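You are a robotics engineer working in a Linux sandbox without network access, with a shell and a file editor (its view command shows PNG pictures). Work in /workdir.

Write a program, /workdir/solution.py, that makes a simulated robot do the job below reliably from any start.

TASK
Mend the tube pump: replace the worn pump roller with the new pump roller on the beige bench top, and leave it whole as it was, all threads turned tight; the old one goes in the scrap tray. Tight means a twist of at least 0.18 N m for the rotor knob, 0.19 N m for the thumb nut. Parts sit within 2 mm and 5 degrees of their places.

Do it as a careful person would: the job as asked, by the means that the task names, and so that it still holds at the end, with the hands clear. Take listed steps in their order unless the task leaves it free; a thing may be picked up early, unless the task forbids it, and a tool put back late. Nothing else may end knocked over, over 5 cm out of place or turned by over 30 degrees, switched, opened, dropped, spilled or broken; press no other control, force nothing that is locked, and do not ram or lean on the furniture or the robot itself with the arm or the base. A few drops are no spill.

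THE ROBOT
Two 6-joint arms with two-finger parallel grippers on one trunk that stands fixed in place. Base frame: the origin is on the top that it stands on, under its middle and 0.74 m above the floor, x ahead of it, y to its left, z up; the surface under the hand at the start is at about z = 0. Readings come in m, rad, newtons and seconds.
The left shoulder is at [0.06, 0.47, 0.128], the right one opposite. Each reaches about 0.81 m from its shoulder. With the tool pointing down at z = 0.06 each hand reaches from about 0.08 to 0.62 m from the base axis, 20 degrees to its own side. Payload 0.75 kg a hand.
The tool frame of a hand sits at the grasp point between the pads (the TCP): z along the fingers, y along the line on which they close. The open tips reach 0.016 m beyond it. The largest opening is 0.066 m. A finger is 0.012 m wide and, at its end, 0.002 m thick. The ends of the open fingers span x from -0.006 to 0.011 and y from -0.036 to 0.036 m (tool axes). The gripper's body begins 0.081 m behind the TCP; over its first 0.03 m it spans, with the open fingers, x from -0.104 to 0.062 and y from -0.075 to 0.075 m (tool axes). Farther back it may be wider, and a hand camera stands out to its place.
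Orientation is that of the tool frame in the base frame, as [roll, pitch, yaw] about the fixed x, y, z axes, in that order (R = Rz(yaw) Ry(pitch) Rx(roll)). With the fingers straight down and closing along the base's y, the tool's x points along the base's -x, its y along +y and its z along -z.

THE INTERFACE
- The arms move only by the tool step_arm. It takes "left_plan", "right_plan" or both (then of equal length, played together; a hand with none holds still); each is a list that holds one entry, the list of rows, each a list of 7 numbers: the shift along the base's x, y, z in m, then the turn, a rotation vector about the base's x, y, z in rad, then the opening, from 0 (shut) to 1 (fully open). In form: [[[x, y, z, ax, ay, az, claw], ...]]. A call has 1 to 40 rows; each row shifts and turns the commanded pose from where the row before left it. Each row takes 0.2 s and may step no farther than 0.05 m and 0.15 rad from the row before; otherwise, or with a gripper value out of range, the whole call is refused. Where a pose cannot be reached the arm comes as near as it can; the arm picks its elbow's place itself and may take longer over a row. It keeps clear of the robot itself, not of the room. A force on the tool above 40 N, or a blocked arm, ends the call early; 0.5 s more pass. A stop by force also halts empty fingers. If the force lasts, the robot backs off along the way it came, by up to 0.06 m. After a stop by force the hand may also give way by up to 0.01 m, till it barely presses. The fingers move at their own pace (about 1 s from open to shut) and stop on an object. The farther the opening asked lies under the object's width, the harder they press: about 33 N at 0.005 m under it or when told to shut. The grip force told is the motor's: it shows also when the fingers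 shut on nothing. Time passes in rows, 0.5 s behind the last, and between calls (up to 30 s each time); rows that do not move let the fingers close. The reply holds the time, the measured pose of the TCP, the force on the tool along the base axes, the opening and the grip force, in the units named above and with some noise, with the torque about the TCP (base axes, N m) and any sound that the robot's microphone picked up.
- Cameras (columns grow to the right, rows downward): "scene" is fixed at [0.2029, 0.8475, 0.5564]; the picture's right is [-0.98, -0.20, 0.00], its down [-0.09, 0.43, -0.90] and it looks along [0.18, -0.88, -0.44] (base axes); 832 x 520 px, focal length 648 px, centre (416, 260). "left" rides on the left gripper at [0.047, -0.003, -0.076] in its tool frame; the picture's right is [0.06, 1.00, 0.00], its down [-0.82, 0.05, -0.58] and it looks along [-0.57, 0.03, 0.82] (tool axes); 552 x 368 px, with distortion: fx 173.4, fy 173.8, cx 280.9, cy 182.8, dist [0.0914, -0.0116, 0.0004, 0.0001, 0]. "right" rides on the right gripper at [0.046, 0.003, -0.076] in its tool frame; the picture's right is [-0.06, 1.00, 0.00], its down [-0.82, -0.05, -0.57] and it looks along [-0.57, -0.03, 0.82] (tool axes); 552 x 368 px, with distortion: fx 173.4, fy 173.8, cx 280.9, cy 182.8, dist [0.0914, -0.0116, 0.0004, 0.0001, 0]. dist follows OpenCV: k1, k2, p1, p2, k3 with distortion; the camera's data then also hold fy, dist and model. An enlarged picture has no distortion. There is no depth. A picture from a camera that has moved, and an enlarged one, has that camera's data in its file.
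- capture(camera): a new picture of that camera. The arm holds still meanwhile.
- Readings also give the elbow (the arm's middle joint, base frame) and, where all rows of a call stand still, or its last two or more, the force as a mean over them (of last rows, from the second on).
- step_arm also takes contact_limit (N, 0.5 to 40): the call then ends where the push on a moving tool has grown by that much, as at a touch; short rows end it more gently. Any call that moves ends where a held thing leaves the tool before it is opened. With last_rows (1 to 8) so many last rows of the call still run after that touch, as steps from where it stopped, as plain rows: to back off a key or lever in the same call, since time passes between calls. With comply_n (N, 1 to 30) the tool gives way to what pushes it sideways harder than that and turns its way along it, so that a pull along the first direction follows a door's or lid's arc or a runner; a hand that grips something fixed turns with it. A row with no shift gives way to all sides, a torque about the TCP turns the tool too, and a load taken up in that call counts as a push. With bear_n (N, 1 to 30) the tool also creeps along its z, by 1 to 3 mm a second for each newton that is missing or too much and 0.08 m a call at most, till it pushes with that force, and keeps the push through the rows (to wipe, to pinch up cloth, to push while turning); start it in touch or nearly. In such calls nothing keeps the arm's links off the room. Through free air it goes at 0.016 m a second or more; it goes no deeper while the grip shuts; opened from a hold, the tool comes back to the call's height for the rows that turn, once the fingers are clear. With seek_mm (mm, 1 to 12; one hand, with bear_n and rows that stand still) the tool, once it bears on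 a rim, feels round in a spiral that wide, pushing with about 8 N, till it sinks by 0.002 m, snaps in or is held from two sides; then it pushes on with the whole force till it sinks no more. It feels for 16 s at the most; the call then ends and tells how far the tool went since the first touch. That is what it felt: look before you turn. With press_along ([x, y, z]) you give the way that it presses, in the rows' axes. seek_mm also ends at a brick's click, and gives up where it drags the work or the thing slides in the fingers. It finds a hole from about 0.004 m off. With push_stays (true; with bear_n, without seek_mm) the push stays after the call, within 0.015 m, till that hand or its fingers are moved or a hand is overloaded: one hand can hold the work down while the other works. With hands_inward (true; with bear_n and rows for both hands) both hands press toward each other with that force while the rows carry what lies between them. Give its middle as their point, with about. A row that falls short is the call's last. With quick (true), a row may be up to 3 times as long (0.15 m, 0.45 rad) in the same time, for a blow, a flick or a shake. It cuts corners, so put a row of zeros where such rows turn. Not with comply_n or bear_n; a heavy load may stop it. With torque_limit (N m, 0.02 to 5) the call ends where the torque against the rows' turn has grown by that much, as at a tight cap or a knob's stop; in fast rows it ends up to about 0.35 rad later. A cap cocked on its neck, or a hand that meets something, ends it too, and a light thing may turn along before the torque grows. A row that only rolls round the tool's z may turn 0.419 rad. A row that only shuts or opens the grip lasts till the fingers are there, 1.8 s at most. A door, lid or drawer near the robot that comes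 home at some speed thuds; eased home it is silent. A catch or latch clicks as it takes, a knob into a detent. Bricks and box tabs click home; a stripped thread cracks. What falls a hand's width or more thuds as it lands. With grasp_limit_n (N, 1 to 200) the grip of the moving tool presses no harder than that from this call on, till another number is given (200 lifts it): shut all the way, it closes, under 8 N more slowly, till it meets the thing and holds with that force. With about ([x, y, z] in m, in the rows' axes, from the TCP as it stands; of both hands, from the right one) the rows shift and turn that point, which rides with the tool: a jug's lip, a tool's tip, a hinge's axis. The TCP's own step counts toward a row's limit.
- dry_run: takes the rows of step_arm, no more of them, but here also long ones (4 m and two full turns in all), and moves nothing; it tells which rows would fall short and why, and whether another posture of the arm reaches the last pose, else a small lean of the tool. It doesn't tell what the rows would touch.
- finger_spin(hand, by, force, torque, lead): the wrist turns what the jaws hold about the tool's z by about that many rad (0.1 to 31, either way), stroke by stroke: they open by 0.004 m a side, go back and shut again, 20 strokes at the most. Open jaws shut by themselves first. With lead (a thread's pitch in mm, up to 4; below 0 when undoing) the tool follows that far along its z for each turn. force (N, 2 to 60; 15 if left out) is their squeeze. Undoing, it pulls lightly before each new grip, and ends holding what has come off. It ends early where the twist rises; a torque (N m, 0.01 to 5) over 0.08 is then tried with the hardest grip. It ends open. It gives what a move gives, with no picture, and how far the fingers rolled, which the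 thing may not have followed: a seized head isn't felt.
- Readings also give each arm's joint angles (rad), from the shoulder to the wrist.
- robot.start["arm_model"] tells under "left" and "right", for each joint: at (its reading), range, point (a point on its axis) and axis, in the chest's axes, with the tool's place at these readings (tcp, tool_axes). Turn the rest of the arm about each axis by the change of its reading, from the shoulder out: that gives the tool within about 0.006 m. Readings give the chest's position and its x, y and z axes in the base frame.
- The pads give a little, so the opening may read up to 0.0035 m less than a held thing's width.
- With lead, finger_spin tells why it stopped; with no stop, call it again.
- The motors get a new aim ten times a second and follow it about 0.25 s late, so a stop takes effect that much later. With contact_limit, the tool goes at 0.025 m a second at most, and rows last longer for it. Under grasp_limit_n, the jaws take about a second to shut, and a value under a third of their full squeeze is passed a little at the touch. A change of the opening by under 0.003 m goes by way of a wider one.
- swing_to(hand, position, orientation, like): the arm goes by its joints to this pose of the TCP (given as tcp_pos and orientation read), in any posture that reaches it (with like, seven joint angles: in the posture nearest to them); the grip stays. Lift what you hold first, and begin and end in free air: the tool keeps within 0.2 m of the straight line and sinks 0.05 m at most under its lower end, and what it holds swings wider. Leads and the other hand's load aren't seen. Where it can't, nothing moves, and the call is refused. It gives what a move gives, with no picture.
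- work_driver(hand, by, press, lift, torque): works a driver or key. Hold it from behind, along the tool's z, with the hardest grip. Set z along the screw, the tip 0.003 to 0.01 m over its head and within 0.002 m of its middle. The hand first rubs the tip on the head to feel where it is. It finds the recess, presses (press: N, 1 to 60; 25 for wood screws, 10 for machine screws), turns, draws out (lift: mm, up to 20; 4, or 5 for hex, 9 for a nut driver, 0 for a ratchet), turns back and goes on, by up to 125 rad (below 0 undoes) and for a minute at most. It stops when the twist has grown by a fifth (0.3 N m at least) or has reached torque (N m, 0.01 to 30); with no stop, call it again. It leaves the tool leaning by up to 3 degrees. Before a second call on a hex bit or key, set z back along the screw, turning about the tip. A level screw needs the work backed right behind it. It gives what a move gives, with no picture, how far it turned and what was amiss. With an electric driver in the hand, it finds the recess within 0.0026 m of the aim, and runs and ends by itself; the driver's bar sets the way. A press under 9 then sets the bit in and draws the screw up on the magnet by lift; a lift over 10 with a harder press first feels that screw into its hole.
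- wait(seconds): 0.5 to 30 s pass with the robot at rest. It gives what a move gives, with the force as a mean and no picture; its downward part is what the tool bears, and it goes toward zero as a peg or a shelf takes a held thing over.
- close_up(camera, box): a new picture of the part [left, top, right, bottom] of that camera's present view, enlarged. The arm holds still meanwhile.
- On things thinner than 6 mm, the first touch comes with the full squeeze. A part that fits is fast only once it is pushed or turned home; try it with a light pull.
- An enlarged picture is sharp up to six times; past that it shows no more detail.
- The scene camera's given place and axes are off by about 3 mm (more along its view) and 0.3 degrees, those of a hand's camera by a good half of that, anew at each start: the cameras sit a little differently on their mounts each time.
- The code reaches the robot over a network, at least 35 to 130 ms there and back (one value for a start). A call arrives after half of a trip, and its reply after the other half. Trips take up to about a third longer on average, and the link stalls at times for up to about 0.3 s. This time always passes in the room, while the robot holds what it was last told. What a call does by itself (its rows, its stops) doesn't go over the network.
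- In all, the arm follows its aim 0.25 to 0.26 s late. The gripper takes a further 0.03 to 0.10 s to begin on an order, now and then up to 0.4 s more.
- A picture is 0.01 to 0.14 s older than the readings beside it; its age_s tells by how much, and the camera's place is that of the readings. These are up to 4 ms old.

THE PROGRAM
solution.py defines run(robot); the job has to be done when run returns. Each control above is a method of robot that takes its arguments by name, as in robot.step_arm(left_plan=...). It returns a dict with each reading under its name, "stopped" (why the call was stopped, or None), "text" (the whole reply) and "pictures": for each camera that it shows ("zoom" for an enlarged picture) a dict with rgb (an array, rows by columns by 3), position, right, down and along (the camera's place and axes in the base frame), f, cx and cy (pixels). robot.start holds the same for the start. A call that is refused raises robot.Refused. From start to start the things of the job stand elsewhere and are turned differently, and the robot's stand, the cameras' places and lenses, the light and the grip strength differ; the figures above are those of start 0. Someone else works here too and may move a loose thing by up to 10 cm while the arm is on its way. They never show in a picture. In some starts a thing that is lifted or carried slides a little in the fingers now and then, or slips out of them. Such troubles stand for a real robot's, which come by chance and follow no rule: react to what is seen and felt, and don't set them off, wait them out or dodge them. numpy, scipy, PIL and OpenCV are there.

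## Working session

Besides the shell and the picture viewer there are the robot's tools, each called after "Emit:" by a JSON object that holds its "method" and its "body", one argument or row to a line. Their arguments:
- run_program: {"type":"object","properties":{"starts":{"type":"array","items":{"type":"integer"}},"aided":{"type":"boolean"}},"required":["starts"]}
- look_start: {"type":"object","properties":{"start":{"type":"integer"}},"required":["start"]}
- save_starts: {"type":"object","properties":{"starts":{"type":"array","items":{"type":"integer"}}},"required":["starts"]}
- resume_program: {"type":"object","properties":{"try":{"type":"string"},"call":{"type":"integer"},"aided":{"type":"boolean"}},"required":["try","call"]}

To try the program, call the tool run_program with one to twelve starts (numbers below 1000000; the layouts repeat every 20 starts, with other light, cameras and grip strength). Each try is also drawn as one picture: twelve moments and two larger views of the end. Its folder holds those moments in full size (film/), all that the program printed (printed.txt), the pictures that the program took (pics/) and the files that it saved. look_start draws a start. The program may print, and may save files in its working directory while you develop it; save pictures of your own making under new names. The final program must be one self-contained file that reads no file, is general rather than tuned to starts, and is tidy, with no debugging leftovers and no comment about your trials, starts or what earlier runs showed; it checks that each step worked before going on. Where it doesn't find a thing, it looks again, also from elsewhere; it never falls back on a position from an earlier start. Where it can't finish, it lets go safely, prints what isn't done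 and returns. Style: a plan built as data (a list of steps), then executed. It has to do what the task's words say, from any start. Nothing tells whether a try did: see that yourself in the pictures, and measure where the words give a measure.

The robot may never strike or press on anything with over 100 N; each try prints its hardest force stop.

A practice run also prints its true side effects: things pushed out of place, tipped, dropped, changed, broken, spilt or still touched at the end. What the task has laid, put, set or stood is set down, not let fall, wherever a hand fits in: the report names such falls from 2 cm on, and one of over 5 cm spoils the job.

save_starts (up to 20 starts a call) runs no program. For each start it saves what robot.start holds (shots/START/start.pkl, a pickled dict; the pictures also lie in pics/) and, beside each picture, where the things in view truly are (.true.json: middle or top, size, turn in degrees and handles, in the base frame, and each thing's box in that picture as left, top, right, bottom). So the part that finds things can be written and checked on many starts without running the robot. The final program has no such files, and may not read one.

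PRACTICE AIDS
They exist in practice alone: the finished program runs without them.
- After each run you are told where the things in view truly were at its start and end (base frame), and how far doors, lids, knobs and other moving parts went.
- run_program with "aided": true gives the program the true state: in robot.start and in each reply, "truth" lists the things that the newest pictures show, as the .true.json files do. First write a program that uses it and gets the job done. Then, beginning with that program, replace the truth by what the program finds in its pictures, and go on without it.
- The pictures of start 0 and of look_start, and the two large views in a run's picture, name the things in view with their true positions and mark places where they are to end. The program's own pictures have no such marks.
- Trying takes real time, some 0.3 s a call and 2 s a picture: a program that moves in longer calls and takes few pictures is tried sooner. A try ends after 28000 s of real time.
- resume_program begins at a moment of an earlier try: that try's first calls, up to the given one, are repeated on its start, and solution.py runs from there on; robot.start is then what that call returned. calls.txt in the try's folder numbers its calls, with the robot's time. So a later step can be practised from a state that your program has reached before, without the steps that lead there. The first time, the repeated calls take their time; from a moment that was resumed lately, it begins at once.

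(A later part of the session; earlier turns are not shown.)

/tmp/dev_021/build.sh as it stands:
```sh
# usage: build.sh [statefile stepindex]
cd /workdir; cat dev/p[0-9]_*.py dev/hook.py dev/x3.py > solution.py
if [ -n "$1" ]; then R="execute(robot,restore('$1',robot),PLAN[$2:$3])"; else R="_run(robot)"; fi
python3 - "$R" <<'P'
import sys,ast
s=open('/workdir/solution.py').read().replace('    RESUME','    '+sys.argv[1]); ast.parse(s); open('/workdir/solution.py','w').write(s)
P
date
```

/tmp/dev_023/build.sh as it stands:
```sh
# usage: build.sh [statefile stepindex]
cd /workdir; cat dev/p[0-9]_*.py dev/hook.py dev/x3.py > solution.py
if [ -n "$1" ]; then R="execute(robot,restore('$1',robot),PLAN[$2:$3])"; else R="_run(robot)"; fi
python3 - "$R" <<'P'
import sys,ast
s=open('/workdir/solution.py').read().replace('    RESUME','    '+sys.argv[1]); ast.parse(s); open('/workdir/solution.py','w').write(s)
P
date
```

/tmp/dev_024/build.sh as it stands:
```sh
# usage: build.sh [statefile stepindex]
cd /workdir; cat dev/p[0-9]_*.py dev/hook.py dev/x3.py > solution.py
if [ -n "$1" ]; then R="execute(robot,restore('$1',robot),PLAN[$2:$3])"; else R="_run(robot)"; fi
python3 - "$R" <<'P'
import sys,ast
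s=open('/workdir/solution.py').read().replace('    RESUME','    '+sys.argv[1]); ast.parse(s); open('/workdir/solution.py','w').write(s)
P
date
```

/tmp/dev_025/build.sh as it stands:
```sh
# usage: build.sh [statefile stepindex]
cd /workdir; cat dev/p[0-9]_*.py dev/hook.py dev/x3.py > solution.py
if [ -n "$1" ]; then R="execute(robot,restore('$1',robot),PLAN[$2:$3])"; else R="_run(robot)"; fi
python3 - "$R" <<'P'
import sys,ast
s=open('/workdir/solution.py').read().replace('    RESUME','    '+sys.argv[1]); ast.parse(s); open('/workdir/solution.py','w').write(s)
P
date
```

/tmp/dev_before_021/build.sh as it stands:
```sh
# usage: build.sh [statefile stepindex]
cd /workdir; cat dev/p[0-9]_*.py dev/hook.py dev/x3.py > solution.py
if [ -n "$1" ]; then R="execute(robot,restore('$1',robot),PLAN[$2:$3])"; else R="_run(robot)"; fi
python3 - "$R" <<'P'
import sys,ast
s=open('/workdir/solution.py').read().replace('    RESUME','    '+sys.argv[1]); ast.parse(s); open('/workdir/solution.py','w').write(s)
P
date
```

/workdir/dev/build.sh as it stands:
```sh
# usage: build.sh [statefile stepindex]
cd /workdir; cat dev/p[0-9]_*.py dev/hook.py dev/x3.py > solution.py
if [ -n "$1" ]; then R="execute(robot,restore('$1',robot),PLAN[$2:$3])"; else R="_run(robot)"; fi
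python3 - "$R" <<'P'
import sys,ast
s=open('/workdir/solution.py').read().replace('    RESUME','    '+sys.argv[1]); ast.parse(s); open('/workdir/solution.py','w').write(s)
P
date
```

```bash
cd /workdir && sed -n 1,340p dev/p6_job.py
```

```text
# ---------------------------------------------------------------- the job

LOOKOUT = 0.32        # a height above all that stands on the bench
HOME = 0.0028         # a part that rests lower than this above its seat is taken to be on it
TIGHT = 0.33          # the twist to be read, of which the joint's friction takes up to 0.1 N m
AIMS = [(0, 0), (0, 0), (0.001, 0), (-0.001, 0), (0, 0.001), (0, -0.001)]


class Job:
    """What is known of the bench and the parts, and the steps that change it."""

    def __init__(self, robot):
        readings = dict(robot.start)
        self.arms = [Arm(robot, readings, side) for side in ("right", "left")]
        self.pump = self.tray = self.room = self.holder = None
        self.rounds = 0
        front = upright(0, -0.0185, 0.076)
        self.parts = {part.name: part for part in (
            Part("left nut", NUT, upright(-0.05, 0, 0.112)), Part("right nut", NUT, upright(0.05, 0, 0.112)),
            Part("guard", GUARD, upright(0, 0, 0.107)), Part("knob", KNOB, upright(0, 0, 0.112)),
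            Part("disc", DISC, upright(0, 0, 0.099)), Part("worn roller", WORN_ROLLER, front),
            Part("new roller", ROLLER, front, "lost", np.eye(4)))}

    # -- looking round

    def look_round(self):
        """Calibrate both arms, find the pump, the tray and the loose parts, and map the bench."""
        self.rounds += 1
        shots = [(arm, shot) for arm in self.arms for shot in self.survey(arm)]
        found = [(match, fit) for match, fits in (find_pump(arm.develop(shot)) for arm, shot in shots) for fit in fits]
        self.calibrate_at(max(found, key=lambda option: option[0] * option[1].count)[1].pose)
        views = [arm.develop(shot) for arm, shot in shots]
        match, self.tray = max(map(find_tray, views), key=lambda option: option[0])
        if match < 0.5:
            raise Trouble("the scrap tray was not found")
        bare = np.any([bare_bench(view) for view in views], axis=0)
        for part in self.parts.values():
            if part.place in ("bench", "lost"):
                self.find(part, views)
        self.map_bench(bare)

    def survey(self, arm):
        """Shots of the bench from above; each round takes them from other places."""
        self.make_way_for(arm)
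        arm.claw = 1.0
        arm.travel(at_height(arm.pose, LOOKOUT), arm.home)
        if not arm.trued:
            arm.calibrate_mount()
        shots, side = [], (0.24, 0.18, 0.13)[self.rounds % 3]
        for x in (0.38, 0.28, 0.18, 0.08):
            arm.travel(pointing_down((x, arm.sign * side, LOOKOUT)))
            shots.append(arm.shoot())
        arm.calibrate_colours(shots)
        return shots

    def calibrate_at(self, pump):
        """Look at the pump from close by with both arms, for its place and their joint offsets."""
        looks, pump = [], upright(*pump[:2, 3], 0, heading(pump))
        for arm in self.arms[::-1]:
            self.make_way_for(arm)
            for x, y, z, yaw in ((0.07, -0.04, 0.22, 0), (0.06, -0.03, 0.2, 0.4)):
                tool = pointing_down(apply(pump, (-arm.sign * x, y, z)), heading(pump) + np.pi / 2 + arm.sign * yaw)
                arm.travel(at_height(tool, arm.pose[2, 3]), tool)
                view = arm.look(apply(pump, PLATE), 25)
                looks.append((arm, view, sorted(find_pump(view)[1], key=lambda fit: -fit.pose[:, 0] @ pump[:, 0])))
        way_round = np.argmax(np.sum([[fit.count for fit in fits] for *_, fits in looks], axis=0))
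        looks = [(arm, view, fits[way_round]) for arm, view, fits in looks]
        if min(fit.count for *_, fit in looks) < 100:
            raise Trouble("the pump was not found")
        self.pump = calibrate_joints(looks)

    def candidates(self, part, views):
        """Points at which the views show something like the part, those with most sightings first."""
        places = []
        for view in views:
            view.hide(apply(self.pump, PUMP_HULL), 3)
            places += blobs(view, part.kind)
        taken = [(np.zeros(3), 0.07)] + [(arm.shoulder, 0.12) for arm in self.arms]
        taken += [(other.kind.middle(other.pose), 0.02) for other in self.parts.values() if other.place == "bench" and other is not part]
        places = np.reshape([place for place in places if abs(place[1]) < 0.56
                             and all(norm((place - middle)[:2]) > radius for middle, radius in taken)], (-1, 3))
        found = []
        while len(places):
            near = norm(places[:, None] - places, axis=-1) < 0.025
            group = near[np.argmax(near.sum(1) - 10 * norm(places[:, :2] - part.pose[:2, 3], axis=1))]
            found.append(np.median(places[group], axis=0))
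            places = places[~group]
        return found

    def find(self, part, views):
        """Look closely, from above, at each place where the part may be; last of all, at its seat."""
        last, places = part.pose, self.candidates(part, views)[:3]
        if last[:2, 3].any():
            places.append(last[:3, 3])
        for place in places:
            arm = min(self.arms, key=lambda arm: norm((place - arm.shoulder)[:2]))
            way = (place - arm.shoulder)[:2]
            self.make_way_for(arm)
            arm.travel(at_height(arm.pose, LOOKOUT), pointing_down((*place[:2] - way / 4, LOOKOUT), np.arctan2(way[1], way[0])))
            if self.sight(arm, part, upright(*place[:2], self.ground(place), heading(last)), 0.03):
                return
        part.place = "lost"
        if norm(between(last, self.pump @ part.seat)[0][:2]) < 0.06:
            part.place, part.proud = "seat", part.kind.stroke * part.kind.threaded
            _, arm, grip = self.best_grip(part)
            self.hover(arm, self.pose_of(part) @ grip)
            self.is_home(arm, part)

    def sight(self, arm, part, guess, margin):
        """Whether the part stands or lies about where it is guessed; if so, its pose is noted."""
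        kind, view = part.kind, arm.look(part.kind.bounds(guess, margin))
        fits = [kind.fit_resting(view, guess)]
        if fits[0].share < 0.85:
            fits += [kind.fit_resting(view, pose) for place in self.candidates(part, [copy.deepcopy(view)])[:2]
                     for pose in kind.guesses(view, place, self.ground(place), heading(guess))]
        fit = max(fits, key=lambda fit: fit.share + 0.05 * (fit is fits[0]) + 0.05 * (tilt(fit.pose) < FALLEN))
        if fit.share > 0.55:
            part.place, part.pose = "bench", fit.pose
        return fit.share > 0.55

    def in_tray(self, point):
        return outside(point, self.tray, TRAY_HALF) < 0

    def ground(self, point):
        return TRAY_FLOOR * self.in_tray(point)

    def map_bench(self, bare):
        """For each cell of the bench, the distance to the nearest thing that is not part of the job."""
        free = cv2.morphologyEx(bare.astype(np.uint8), cv2.MORPH_OPEN, np.ones((3, 3)))
        for pose, half, radius, _ in self.obstacles():
            free |= outside(CELLS, pose, half) < radius + 0.016
        free |= self.in_tray(CELLS)
        self.room = CELL * (cv2.distanceTransform(free, cv2.DIST_L2, 5) - cv2.distanceTransform(1 - free, cv2.DIST_L2, 5))

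    def room_at(self, points):
        return sample(self.room, (points[:, 1::-1] - CELLS[0, 0, ::-1]) / CELL)

    def pose_of(self, part):
        if part.place == "seat":
            return shifted(self.pump @ part.seat, UP * np.clip(part.proud, 0, part.kind.stroke))
        return part.pose

    def obstacles(self, ignore=None):
        """The things of the job as upright prisms: pose, half sides, radius of the corners, top."""
        prisms = [(self.pump @ frame((x, y, 0)), half, radius, top) for x, y, half, radius, top in PUMP_PRISMS]
        for axis, side in ((0, -1), (0, 1), (1, -1), (1, 1)):
            wall = np.eye(2)[axis] * TRAY_HALF
            prisms.append((self.tray @ upright(*side * wall), TRAY_HALF - wall, 0.002, TRAY_RIM))
        for part in self.parts.values():
            if part is not ignore and part.fallen:
                prisms.append((frame(part.kind.middle(part.pose)), (0, 0), part.kind.height / 2, part.kind.height))
            elif part is not ignore and part.place in ("seat", "bench"):
                pose = self.pose_of(part)
                prisms += [(pose, (x, y), radius, pose[2, 3] + top) for x, y, radius, top in part.kind.prisms]
        return prisms

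    def refit_pump(self, arm):
        view = arm.look(apply(self.pump, PLATE))
        if self.holder and self.holder[1].kind is not GUARD:
            view.hide(self.holder[1].kind.bounds(view.tool @ self.holder[1].pose))
        fit = fit_pump(view, self.pump)
        if fit.count < 70:
            raise Trouble("the pump is not where it was")
        self.pump = fit.pose
        return view

    def refit_held(self, arm, part):
        """See whether the part has moved in the fingers."""
        self.check_grip(arm, part)
        view = arm.look(part.kind.bounds(arm.pose @ part.pose, 0.006))
        fit = part.kind.fit_held(view, view.tool @ part.pose)
        if fit.share > 0.35:
            part.pose = inv(view.tool) @ fit.pose

    def check_grip(self, arm, part):
        if not -0.006 < arm.gap - part.kind.width < 0.002:
            raise Trouble(f"the {part.name} is not between the fingers")

    def clutter_at(self, arm, part, spot, is_ground):
        """The cells round a spot that don't look like its ground, as seen past the held part."""
        view = arm.look(part.kind.bounds(spot, 0.03))
        view.hide(part.kind.bounds(view.tool @ part.pose, 0.003))
        colours, seen = from_above(view, self.ground(spot[:2, 3]))
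        return CELLS[seen & ~is_ground(colours) & (norm(CELLS - spot[:2, 3], axis=-1) < part.kind.radius + 0.016)]

    def is_home(self, arm, part):
        """Whether the part is seen where it is thought to be on the pump; if it is not seen at all, it counts as lost."""
        view, kind = self.refit_pump(arm), part.kind
        fit = Fit([view], kind.edges, self.pose_of(part), [0.002, 0.002, 0.004, 0.01, 0.01, 0], (8, 5, 3, 2))
        shift = between(self.pose_of(part), fit.pose)[0]
        if fit.share < 0.25:
            part.place, part.pose = "lost", self.pump @ part.seat
        elif norm(shift) > 0.004:
            part.proud += shift[2]
        return fit.share >= 0.25 and norm(shift) <= 0.004

    # -- choosing and going

    def strain(self, arm, tool, part, lift, margin):
        """How awkward a pose of the hand is: near things, leant, or at the end of the arm's reach."""
        stretch = arm.stretch(shifted(tool, UP * lift))
        if stretch > REACH + (0.02 if part.kind.threaded and tool[2, 3] > 0.1 else 0.002) or tool[2, 2] > -0.5:
            return np.inf
        joints = arm.solve(arm.within_reach(tool) if stretch > REACH else tool)
        if joints is None or joints[2] > 2.47 or joints[4] < 0.5 or abs(joints[5]) > FULL_STROKE:
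            return np.inf
        hand = hand_points(part.kind.width + part.kind.play)
        points, forearm = apply(tool, hand), np.linspace(arm.shoulder, apply(tool, (0, 0, -WRIST)), 30)
        gaps = [np.min(np.maximum(outside(points, pose, half) - radius, points[:, 2] - top))
                for pose, half, radius, top in self.obstacles(part)]
        gaps.append(np.min(np.where(hand[:, 2] > -0.03, 0.01 + 5 * points[:, 2], 2 * points[:, 2] - 0.015)))
        gaps.append(min(norm(points[:, :2], axis=1).min() - 0.05, norm(forearm[:, :2], axis=1).min() - 0.09))
        clash = (min(*gaps, 0) / 0.003) ** 2
        gaps.append(np.min(self.room_at(points) + np.maximum(points[:, 2] - 0.03, 0) / 3))
        crowding = np.sum(np.maximum(1 - np.array(gaps) / margin, 0) ** 2)
        tried = sum(norm(shift) < 0.05 and norm(turn) < 0.5 for shift, turn in (between(tool, end) for end in arm.dead_ends))
        wrist = 6 * min(1 + tool[2, 2], 0.1) + 3 * max(0.9 - joints[4], 0) ** 2 + 0.01 * joints[5] ** 2
        return clash + crowding + 2 * tried + wrist + 0.2 * stretch + 0.6 * (max(stretch - 0.55, 0) / 0.05) ** 2

    def strains(self, arm, part, pose, grips):
        """The strain of each grip on the part at this pose. On the pump, the camera is best at the front."""
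        tools = [pose @ grip for grip in grips]
        if pose[2, 3] < 0.05:
            return np.array([self.strain(arm, tool, part, 0.01, 0.02) for tool in tools])
        lift = part.kind.stroke + 0.005 - (pose[2, 3] - part.seat[2, 3])
        return np.array([self.strain(arm, tool, part, lift, 0.005)
                         + 0.15 * (1 - np.sin(facing(tool) - heading(self.pump))) for tool in tools])

    def best_grip(self, part, goal=None):
        """The strain, the arm and the grip that suit the part where it is and where it is to go."""
        leans = (0,) if part.kind.threaded else (0, 0.25, -0.25)
        if part.fallen:
            leans = np.outer((1, -1), tilt(part.pose) - np.array([0, 0.3, 0.45, 0.6, 0.7, 0.77, 0.84])).ravel()
        options = []
        for arm in self.arms:
            for lean in leans:
                grips = [part.kind.grip(yaw, lean) for yaw in YAWS]
                strains = self.strains(arm, part, self.pose_of(part), grips)
                if part.fallen:
                    rest = next(self.free_places(arm, part)) @ part.kind.rest(inv(grips[0]))
                    strains += self.turned_strains(arm, part, rest, grips[0]).min() + 2.5 * tilt(rest)
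                elif goal is not None:
                    there = self.strains(arm, part, goal, grips)
                    strains += there if part.kind.period else there.min()
                options.append((strains.min(), arm, grips[strains.argmin()]))
        return min(options, key=lambda option: option[0])

    def turned_strains(self, arm, part, pose, grip):
        """The strain of a grip on the part at this pose, for each of its turns about the vertical."""
        return self.strains(arm, part, pose, [inv(pose) @ swivelled(pose, yaw) @ grip for yaw in YAWS])

    def easiest_turn(self, arm, part, goal):
        """The goal of a held part, turned as suits the hand best, and the strain of that.

        Where it is to lie, there must also be room for the leaning hand that then stands it up.
        """
        strains = self.turned_strains(arm, part, goal, inv(part.pose))
        if tilt(goal) > FALLEN:
            tool = pointing_down(apply(goal, UP * part.kind.hold) + UP * 0.015, np.arctan2(goal[1, 2], goal[0, 2]), -0.7)
            strains += np.min([self.turned_strains(one, part, goal, inv(goal) @ tool) for one in self.arms], axis=0)
        return swivelled(goal, YAWS[strains.argmin()]), strains.min()

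    def free_places(self, arm, part, shared=False):
        """The best places on free bench near the pump for this arm or, if shared, for both.

        The way from the part's seat had better not lead over other things.
        """
        cells = CELLS[::2, ::2].reshape(-1, 2)
        room = np.min([self.room_at(cells)] + [outside(cells, pose, half) - radius for pose, half, radius, _ in self.obstacles()], axis=0)
        room = np.min([room, norm(cells, axis=1) - 0.1, outside(cells, self.tray, TRAY_HALF), 0.48 - abs(cells[:, 1])], axis=0)
        out = np.max([norm(cells - one.shoulder[:2], axis=1) for one in (self.arms if shared else [arm])], axis=0)
        way = np.linspace((self.pump @ part.seat)[:2, 3], cells, 12)
        beside = [outside(way, self.tray, TRAY_HALF)] + [norm(way - other.pose[:2, 3], axis=-1) - other.kind.radius
                                                         for other in self.parts.values() if other.place == "bench" and other is not part]
        merit = np.minimum(room - part.kind.radius, 0.06) - 0.15 * norm(cells - self.pump[:2, 3], axis=1)
        merit -= 0.6 * np.clip(part.kind.radius + 0.01 - np.min(beside, axis=(0, 1)), 0, 0.04)
        merit -= np.maximum(out - 0.53, 0) * 5 if shared else 0.3 * np.maximum(abs(out - 0.34) - 0.08, 0)
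        for _ in range(8):
            cell = cells[merit.argmax()]
            yield upright(*cell)
            merit[norm(cells - cell, axis=1) < 0.04] = -1

    def parking_spot(self, arm, part, shared):
        """A pose on free bench that the arm can bring the held part to."""
        options = []
        for place in self.free_places(arm, part, shared):
            options.append(self.easiest_turn(arm, part, place @ part.kind.rest(part.pose)))
            if options[-1][1] < 1.5:
                break
        spot, strain = min(options, key=lambda option: option[1])
        if strain > 8:
            raise Trouble(f"there is no room for the {part.name}")
        return spot

    def make_way_for(self, arm):
        for other in self.arms:
            if other is not arm and norm(between(other.pose, other.home)[0]) > 0.04:
                other.travel(at_height(other.pose, LOOKOUT), other.home)

    def hover(self, arm, tool):
        """Go up, across and to rest above a pose, with the fingers and their load clear of the pump."""
        self.make_way_for(arm)
        here, hang = arm.pose, norm(self.holder[1].pose[:3, 3]) if self.holder else 0
        level = max(top for *_, top in self.obstacles()) + max(hang, 0.016) + 0.02
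        room = self.room_at(np.linspace(here[:3, 3], tool[:3, 3], 20)).min() - 0.12 * (max(here[2, 2], tool[2, 2]) > -0.9)
        crossing = np.clip(0.28 - 3 * room, level, LOOKOUT)
        arm.travel(at_height(here, max(crossing, here[2, 3])), at_height(tool, crossing), at_height(tool, level))
        arm.anchor()

    # -- handling

    def home_in(self, arm, part, grip):
        """Sight a loose part, then again from just above it, until it is seen to stay where it is.

        The leaning hand that comes for a fallen part sees it only from close by.
        """
        for attempt in range(int(part.fallen), 5):
            before = part.pose
            if attempt:
                arm.travel(shifted(before @ grip, UP * (part.kind.height - part.kind.hold + 0.03)))
            if not self.sight(arm, part, before, 0.012):
                break
            shift, turn = between(before, part.pose)
            if norm(shift) > 0.02 or norm(turn) > FALLEN:
                raise Moved()
            if attempt and norm(shift) < 0.003:
                return
        raise Trouble(f"the {part.name} is not where it was")

    def true_up(self, arm, part):
        """Correct the camera's place on the hand, so that a part on the pump is seen to stand still as the wrist rolls."""
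        turns, places = [], []
        for wound in (-2.1, 0, 2.1):
            arm.roll_to(wound)
            turns.append(self.refit_pump(arm).tool[:2, :2])
            places.append(apply(self.pose_of(part), UP * part.kind.hold)[:2])
        error = np.linalg.lstsq(np.vstack(turns - np.mean(turns, 0)), np.ravel(places - np.mean(places, 0)), rcond=None)[0]
        if norm(error) < 0.004:
            arm.mount, arm.trued = shifted(arm.mount, (*-error, 0)), True
```

```bash
cd /workdir && sed -n 341,680p dev/p6_job.py
```

```text
    def approach(self, part, goal=None):
        """Bring the open fingers round the part. Returns the arm and the pose at which it grips."""
        kind, on_pump = part.kind, part.place == "seat"
        strain, arm, grip = self.best_grip(part, goal) if part.place != "lost" else (np.inf, None, None)
        if strain > 20:
            raise Trouble(f"the {part.name} was not found within reach")
        self.make_way_for(arm)
        arm.claw = min(1.0, (kind.width + (kind.play if on_pump else 0.02)) / WIDEST)
        self.hover(arm, self.pose_of(part) @ grip)
        if on_pump and kind.threaded and not arm.trued:
            self.true_up(arm, part)
            arm.travel(at_height(self.pose_of(part) @ grip, arm.pose[2, 3]))
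        if on_pump:
            self.refit_pump(arm)
        else:
            self.home_in(arm, part, grip)
        tool = self.pose_of(part) @ grip
        above = shifted(tool, UP * (kind.height - kind.hold + 0.02 - kind.pad[2]))
        arm.travel(above)
        arm.settle(above, kind.pad, 0.002, 0.005)
        arm.travel(shifted(tool, UP * 0.003), pace=0.01)
        return arm, tool

    def close_on(self, arm, part, force):
        arm.set_gap(0, grasp_limit_n=force)
        self.check_grip(arm, part)

    def centre(self, arm, part, slack, slack_z):
        """Bring the open fingers back to the middle of a threaded part."""
        pose = self.pose_of(part)
        tool = pose @ part.kind.grip(facing(inv(pose) @ arm.pose))
        if norm(between(arm.pose, tool)[0][:2]) > 0.012 or not arm.settle(tool, part.kind.pad, slack, slack_z, tries=9):
            raise Trouble(f"the hand has strayed from the {part.name}")

    def regrip(self, arm, part, wound, force):
        """Let go of a threaded part, see whether the pump has moved, wind the wrist and take hold again."""
        if arm.gap < part.kind.width + part.kind.play / 2:
            arm.set_gap(part.kind.width + part.kind.play)
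            self.refit_pump(arm)
        self.centre(arm, part, 0.002, 0.006)
        arm.roll_to(wound)
        self.centre(arm, part, 0.0009, 0.004)
        self.close_on(arm, part, force)

    def turn(self, arm, part, angle, **options):
        """Turn the gripped part on its thread. False if that was cut short."""
        start = arm.wound
        through = arm.roll(angle, rise=-angle * PITCH / (2 * np.pi), **options)
        part.proud -= (arm.wound - start) * PITCH / (2 * np.pi)
        return through

    def comes_up(self, arm):
        """Whether a light pull lifts what the hand holds; if not, the pull is taken back."""
        start, pulled = arm.pose[2, 3], 0.0
        while pulled < 0.024 and arm.force[2] > -6:
            arm.nudge(UP * 0.002)
            pulled += 0.002
            if arm.pose[2, 3] > start + 0.003:
                return True
        arm.nudge(-UP * min(pulled, 0.006))
        return False

    def unscrew(self, arm, part):
        """Turn the part off its thread stroke by stroke; a light pull tells when it is free."""
        for _ in range(12):
            self.regrip(arm, part, FULL_STROKE, 11 if part.proud > PITCH / 2 else 25)
            self.turn(arm, part, -FULL_STROKE - arm.wound)
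            held = inv(arm.pose) @ self.pose_of(part)
            if part.proud > part.kind.stroke - 2 * PITCH and self.comes_up(arm):
                return held
        raise Trouble(f"the {part.name} does not come off")

    def pick(self, part, goal=None):
        """Take the part from its seat or from the bench. Returns the arm that holds it."""
        arm, tool = self.approach(part, goal)
        if part.place == "seat" and part.kind.threaded:
            held = self.unscrew(arm, part)
            self.close_on(arm, part, 25)
        else:
            arm.settle(tool, part.kind.pad, slack_z=0.0022, slack_yaw=0.02)
            self.close_on(arm, part, 25)
            held = inv(arm.pose) @ self.pose_of(part)
        part.place, part.pose = "hand", shifted(held, (0, -apply(held, (0, 0, part.kind.hold))[1], 0))
        self.holder = (arm, part)
        arm.travel(shifted(arm.pose, UP * (part.kind.stroke + 0.014)), pace=0.006)
        self.refit_held(arm, part)
        return arm

    def stand_up(self, part):
        """Take a fallen part with a leaning hand, and set it down on its foot or at least nearer to upright."""
        if part.kind.two_ended:
            lying, strain = part.pose, self.best_grip(part)[0]
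            part.pose = lying @ frame(UP * part.kind.height, (0, np.pi, 0))
            if self.best_grip(part)[0] > strain:
                part.pose = lying
        self.park(self.pick(part), part)

    def fetch(self, part, goal):
        """Pick the part, upright, for a goal; where one arm can't do both, by way of a spot that both arms reach."""
        for _ in range(9):
            with contextlib.suppress(Moved):
                if part.fallen:
                    self.stand_up(part)
                elif part.place != "lost" and self.best_grip(part, goal)[0] > 12:
                    self.park(self.pick(part), part, shared=True)
                else:
                    return self.pick(part, goal)
        raise Trouble(f"the {part.name} does not stay on its foot")

    def lower(self, arm, part, goal, entry=np.inf):
        """Step down until the held part rests on something, steering it above `entry`. Returns its height above the goal."""
        foot, owed, free = part.pose[:3, 3], 0.0, 1.0
        for _ in range(40):
            self.check_grip(arm, part)
            now = arm.pose @ part.pose
            height = now[2, 3] - goal[2, 3]
            if arm.force[2] > free + 4.5 and owed > 0.001 or owed > 0.018 or height < -0.008:
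                break
            if owed < 0.001:
                free = np.clip(arm.force[2], 1.0, free + 1)
            step = 0.004 if 0.008 < height < entry - 0.003 else 0.002
            if height < entry:
                arm.nudge(-UP * step)
            else:
                arm.nudge(*arm.correction_step(shifted(goal, UP * (height - step)) @ inv(part.pose), foot))
            owed = max(0.0, owed + step + (arm.pose @ part.pose)[2, 3] - now[2, 3])
        return height

    def let_go(self, arm, part, place):
        self.holder = None
        part.place, part.pose = place, arm.pose @ part.pose
        part.proud *= part.kind.threaded
        if arm.force[2] > 4:
            arm.nudge(UP * 0.004)
        arm.set_gap(part.kind.width + (part.kind.play if place == "seat" else 0.02))
        self.withdraw(arm, part)

    def withdraw(self, arm, part):
        arm.travel(shifted(arm.pose, UP * (part.kind.height - part.kind.hold + 0.04)), pace=0.01)

    def set_down(self, arm, part, spot):
        arm.travel(shifted(spot, UP * 0.04) @ inv(part.pose))
        self.refit_held(arm, part)
        above = shifted(spot, UP * 0.01) @ inv(part.pose)
        arm.travel(above, pace=0.012)
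        arm.settle(above, part.pose[:3, 3], 0.002, 0.005)
        self.lower(arm, part, spot)
        self.let_go(arm, part, "bench")
        shift, turn = between(spot, part.pose)
        if not self.sight(arm, part, shifted(swivelled(spot, turn[2]), shift * (1, 1, 0)), 0.012):
            part.place = "lost"
            raise Trouble(f"the {part.name} does not stand where it was set down")

    def park(self, arm, part, shared=False):
        """Set the held part down on the bench, at a spot that is seen to be free."""
        for _ in range(4):
            spot = self.parking_spot(arm, part, shared)
            self.hover(arm, spot @ inv(part.pose))
            clutter = self.clutter_at(arm, part, spot, is_beige)
            if len(clutter) < 8:
                return self.set_down(arm, part, spot)
            self.room = np.minimum(self.room, norm(CELLS - clutter.mean(0), axis=-1) - 0.02).astype(np.float32)
        raise Trouble(f"there is no free spot for the {part.name}")

    def touch_down(self, arm, part, goal):
        """Lower the held part on to its pins, anew if it lands off its mark. Returns its height above the goal."""
        stroke = part.kind.stroke
        for attempt in range(3):
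            arm.settle(shifted(goal, UP * (stroke + 0.005)) @ inv(part.pose), part.pose[:3, 3], 0.0004, 0.003, 0.015)
            height = self.lower(arm, part, goal, stroke)
            if attempt == 2 or height < stroke - 0.003 or norm(between(arm.pose @ part.pose, goal)[0][:2]) < 0.0013:
                break
            arm.rise(0.007)
        if not part.kind.threaded and HOME < height < stroke - 0.003:
            arm.rock()
            height = self.lower(arm, part, goal)
        return height

    def insert(self, arm, part):
        """Put the held part on its pins, or turn it on to its thread; after a miss, aim a little aside."""
        kind = part.kind
        seat = part.seat if kind.period else inv(self.pump) @ self.easiest_turn(arm, part, self.pump @ part.seat)[0]
        self.hover(arm, self.pump @ seat @ inv(part.pose))
        for aim in AIMS:
            if kind.threaded:
                arm.roll_to(-FULL_STROKE)
                seat = part.seat @ upright(0, 0, 0, heading(inv(self.pump) @ arm.pose @ part.pose))
            self.refit_pump(arm)
            self.refit_held(arm, part)
            arm.settle(shifted(self.pump @ seat, UP * (kind.stroke + 0.012)) @ inv(part.pose), part.pose[:3, 3], 0.002, 0.005)
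            self.refit_pump(arm)
            self.refit_held(arm, part)
            if kind.threaded and np.pi - tilt(part.pose) > 0.12:
                raise Trouble(f"the {part.name} sits askew in the fingers")
            height = self.touch_down(arm, part, self.pump @ upright(*aim) @ seat)
            if kind.threaded:
                part.proud = kind.stroke
                self.close_on(arm, part, 11)
                self.turn(arm, part, FULL_STROKE - arm.wound)
            if not self.comes_up(arm) if kind.threaded else height < HOME:
                return
            arm.rise(kind.stroke + 0.018 - height)
        raise Trouble(f"the {part.name} does not go on")

    def nip_up(self, arm, part):
        """Turn a part that has met its seat on in small steps. False if the twist does not come."""
        self.regrip(arm, part, 0.0, 33)
        twists = [0.0, 0.0]
        for _ in range(24):
            self.turn(arm, part, 0.05)
            twists.append(arm.twist)
            if np.mean(twists[-3:]) > TIGHT:
                return True
        return False

    def free_hands(self):
        """After a trouble: let go of what is fast, and set down what is still held."""
        held, self.holder = self.holder, None
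        if held:
            arm, part = held
            if arm.gap < part.kind.width - 0.006:
                part.place, part.pose = "lost", upright(*arm.pose[:2, 3], 0, heading(arm.pose @ part.pose))
                part.dropped = True
            elif self.comes_up(arm):
                self.holder = held
                self.park(arm, part)
            else:
                self.let_go(arm, part, "seat")
        for arm in self.arms:
            if arm.claw == 0:
                arm.set_gap(max(arm.gap + 0.013, 0.029))
            arm.travel(at_height(arm.pose, LOOKOUT), pace=0.015)

    # -- the steps of the plan

    def take_off(self, name):
        part = self.parts[name]
        if part.place != "bench":
            self.park(self.pick(part), part)

    def scrap(self, name):
        part, floor = self.parts[name], shifted(self.tray, UP * TRAY_FLOOR)
        if part.dropped or part.place != "bench" or not self.in_tray(part.pose[:2, 3]):
            part.dropped = False
            arm = self.fetch(part, floor)
            spot = self.easiest_turn(arm, part, floor)[0]
            self.hover(arm, spot @ inv(part.pose))
            if len(self.clutter_at(arm, part, spot, is_red)) > 12:
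                raise Trouble("the scrap tray is not where it was")
            self.set_down(arm, part, spot)

    def put_on(self, name):
        part = self.parts[name]
        arm = self.fetch(part, self.pump @ part.seat)
        self.insert(arm, part)
        self.let_go(arm, part, "seat")
        if not self.is_home(arm, part):
            raise Trouble(f"the {part.name} is not in its place")

    def tighten(self, name):
        part = self.parts[name]
        if part.place != "seat":
            self.put_on(name)
        arm, _ = self.approach(part)
        for _ in range(12):
            self.regrip(arm, part, -FULL_STROKE, 11)
            pace = 0.41 if part.proud > 2.2 * PITCH else 0.2
            if not self.turn(arm, part, FULL_STROKE - arm.wound, pace=pace, torque_limit=0.09) and self.nip_up(arm, part):
                arm.set_gap(part.kind.width + part.kind.play)
                self.withdraw(arm, part)
                part.proud = 0.0
                if self.is_home(arm, part):
                    return
                break
        raise Trouble(f"the {part.name} does not get tight on its seat")

    def stand_clear(self):
        for arm in self.arms:
            arm.travel(at_height(arm.pose, LOOKOUT), arm.home)


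# ---------------------------------------------------------------- the plan

PLAN = [
    ("look_round",),
    ("take_off", "left nut"),
    ("take_off", "right nut"),
    ("take_off", "guard"),
    ("take_off", "knob"),
    ("take_off", "disc"),
    ("scrap", "worn roller"),
    ("put_on", "new roller"),
    ("put_on", "disc"),
    ("put_on", "knob"),
    ("tighten", "knob"),
    ("put_on", "guard"),
    ("put_on", "left nut"),
    ("tighten", "left nut"),
    ("put_on", "right nut"),
    ("tighten", "right nut"),
    ("stand_clear",),
]
TRIES = 6


def succeeds(robot, *actions):
    """Carry out these actions; False, with a word on why, at the first that does not work."""
    try:
        for action, *arguments in actions:
            action(*arguments)
    except (Trouble, robot.Refused) as trouble:
        print(f"Trouble: {trouble}")
        return False
    return True


def execute(robot, job, plan):
    """Carry out each step; after a trouble, free the hands, look round anew and try the step again."""
    for index, (verb, *names) in enumerate(plan):
        step = (getattr(job, verb), *names)
        again = [(job.free_hands,), step] if verb == "look_round" else [(job.free_hands,), (job.look_round,), step]
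        if not (succeeds(robot, step) or any(succeeds(robot, *again) for _ in range(TRIES - 1))):
            succeeds(robot, (job.free_hands,), (job.stand_clear,))
            print("Not done:", "; ".join(" ".join(left).replace("_", " ") for left in plan[index:]))
            return
    print("The pump is mended.")


def run(robot):
    execute(robot, Job(robot), PLAN)
```

```bash
cd /workdir && sh dev/build.sh && cp -r dev /tmp/dev_026
```

```text
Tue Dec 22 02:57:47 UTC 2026
```

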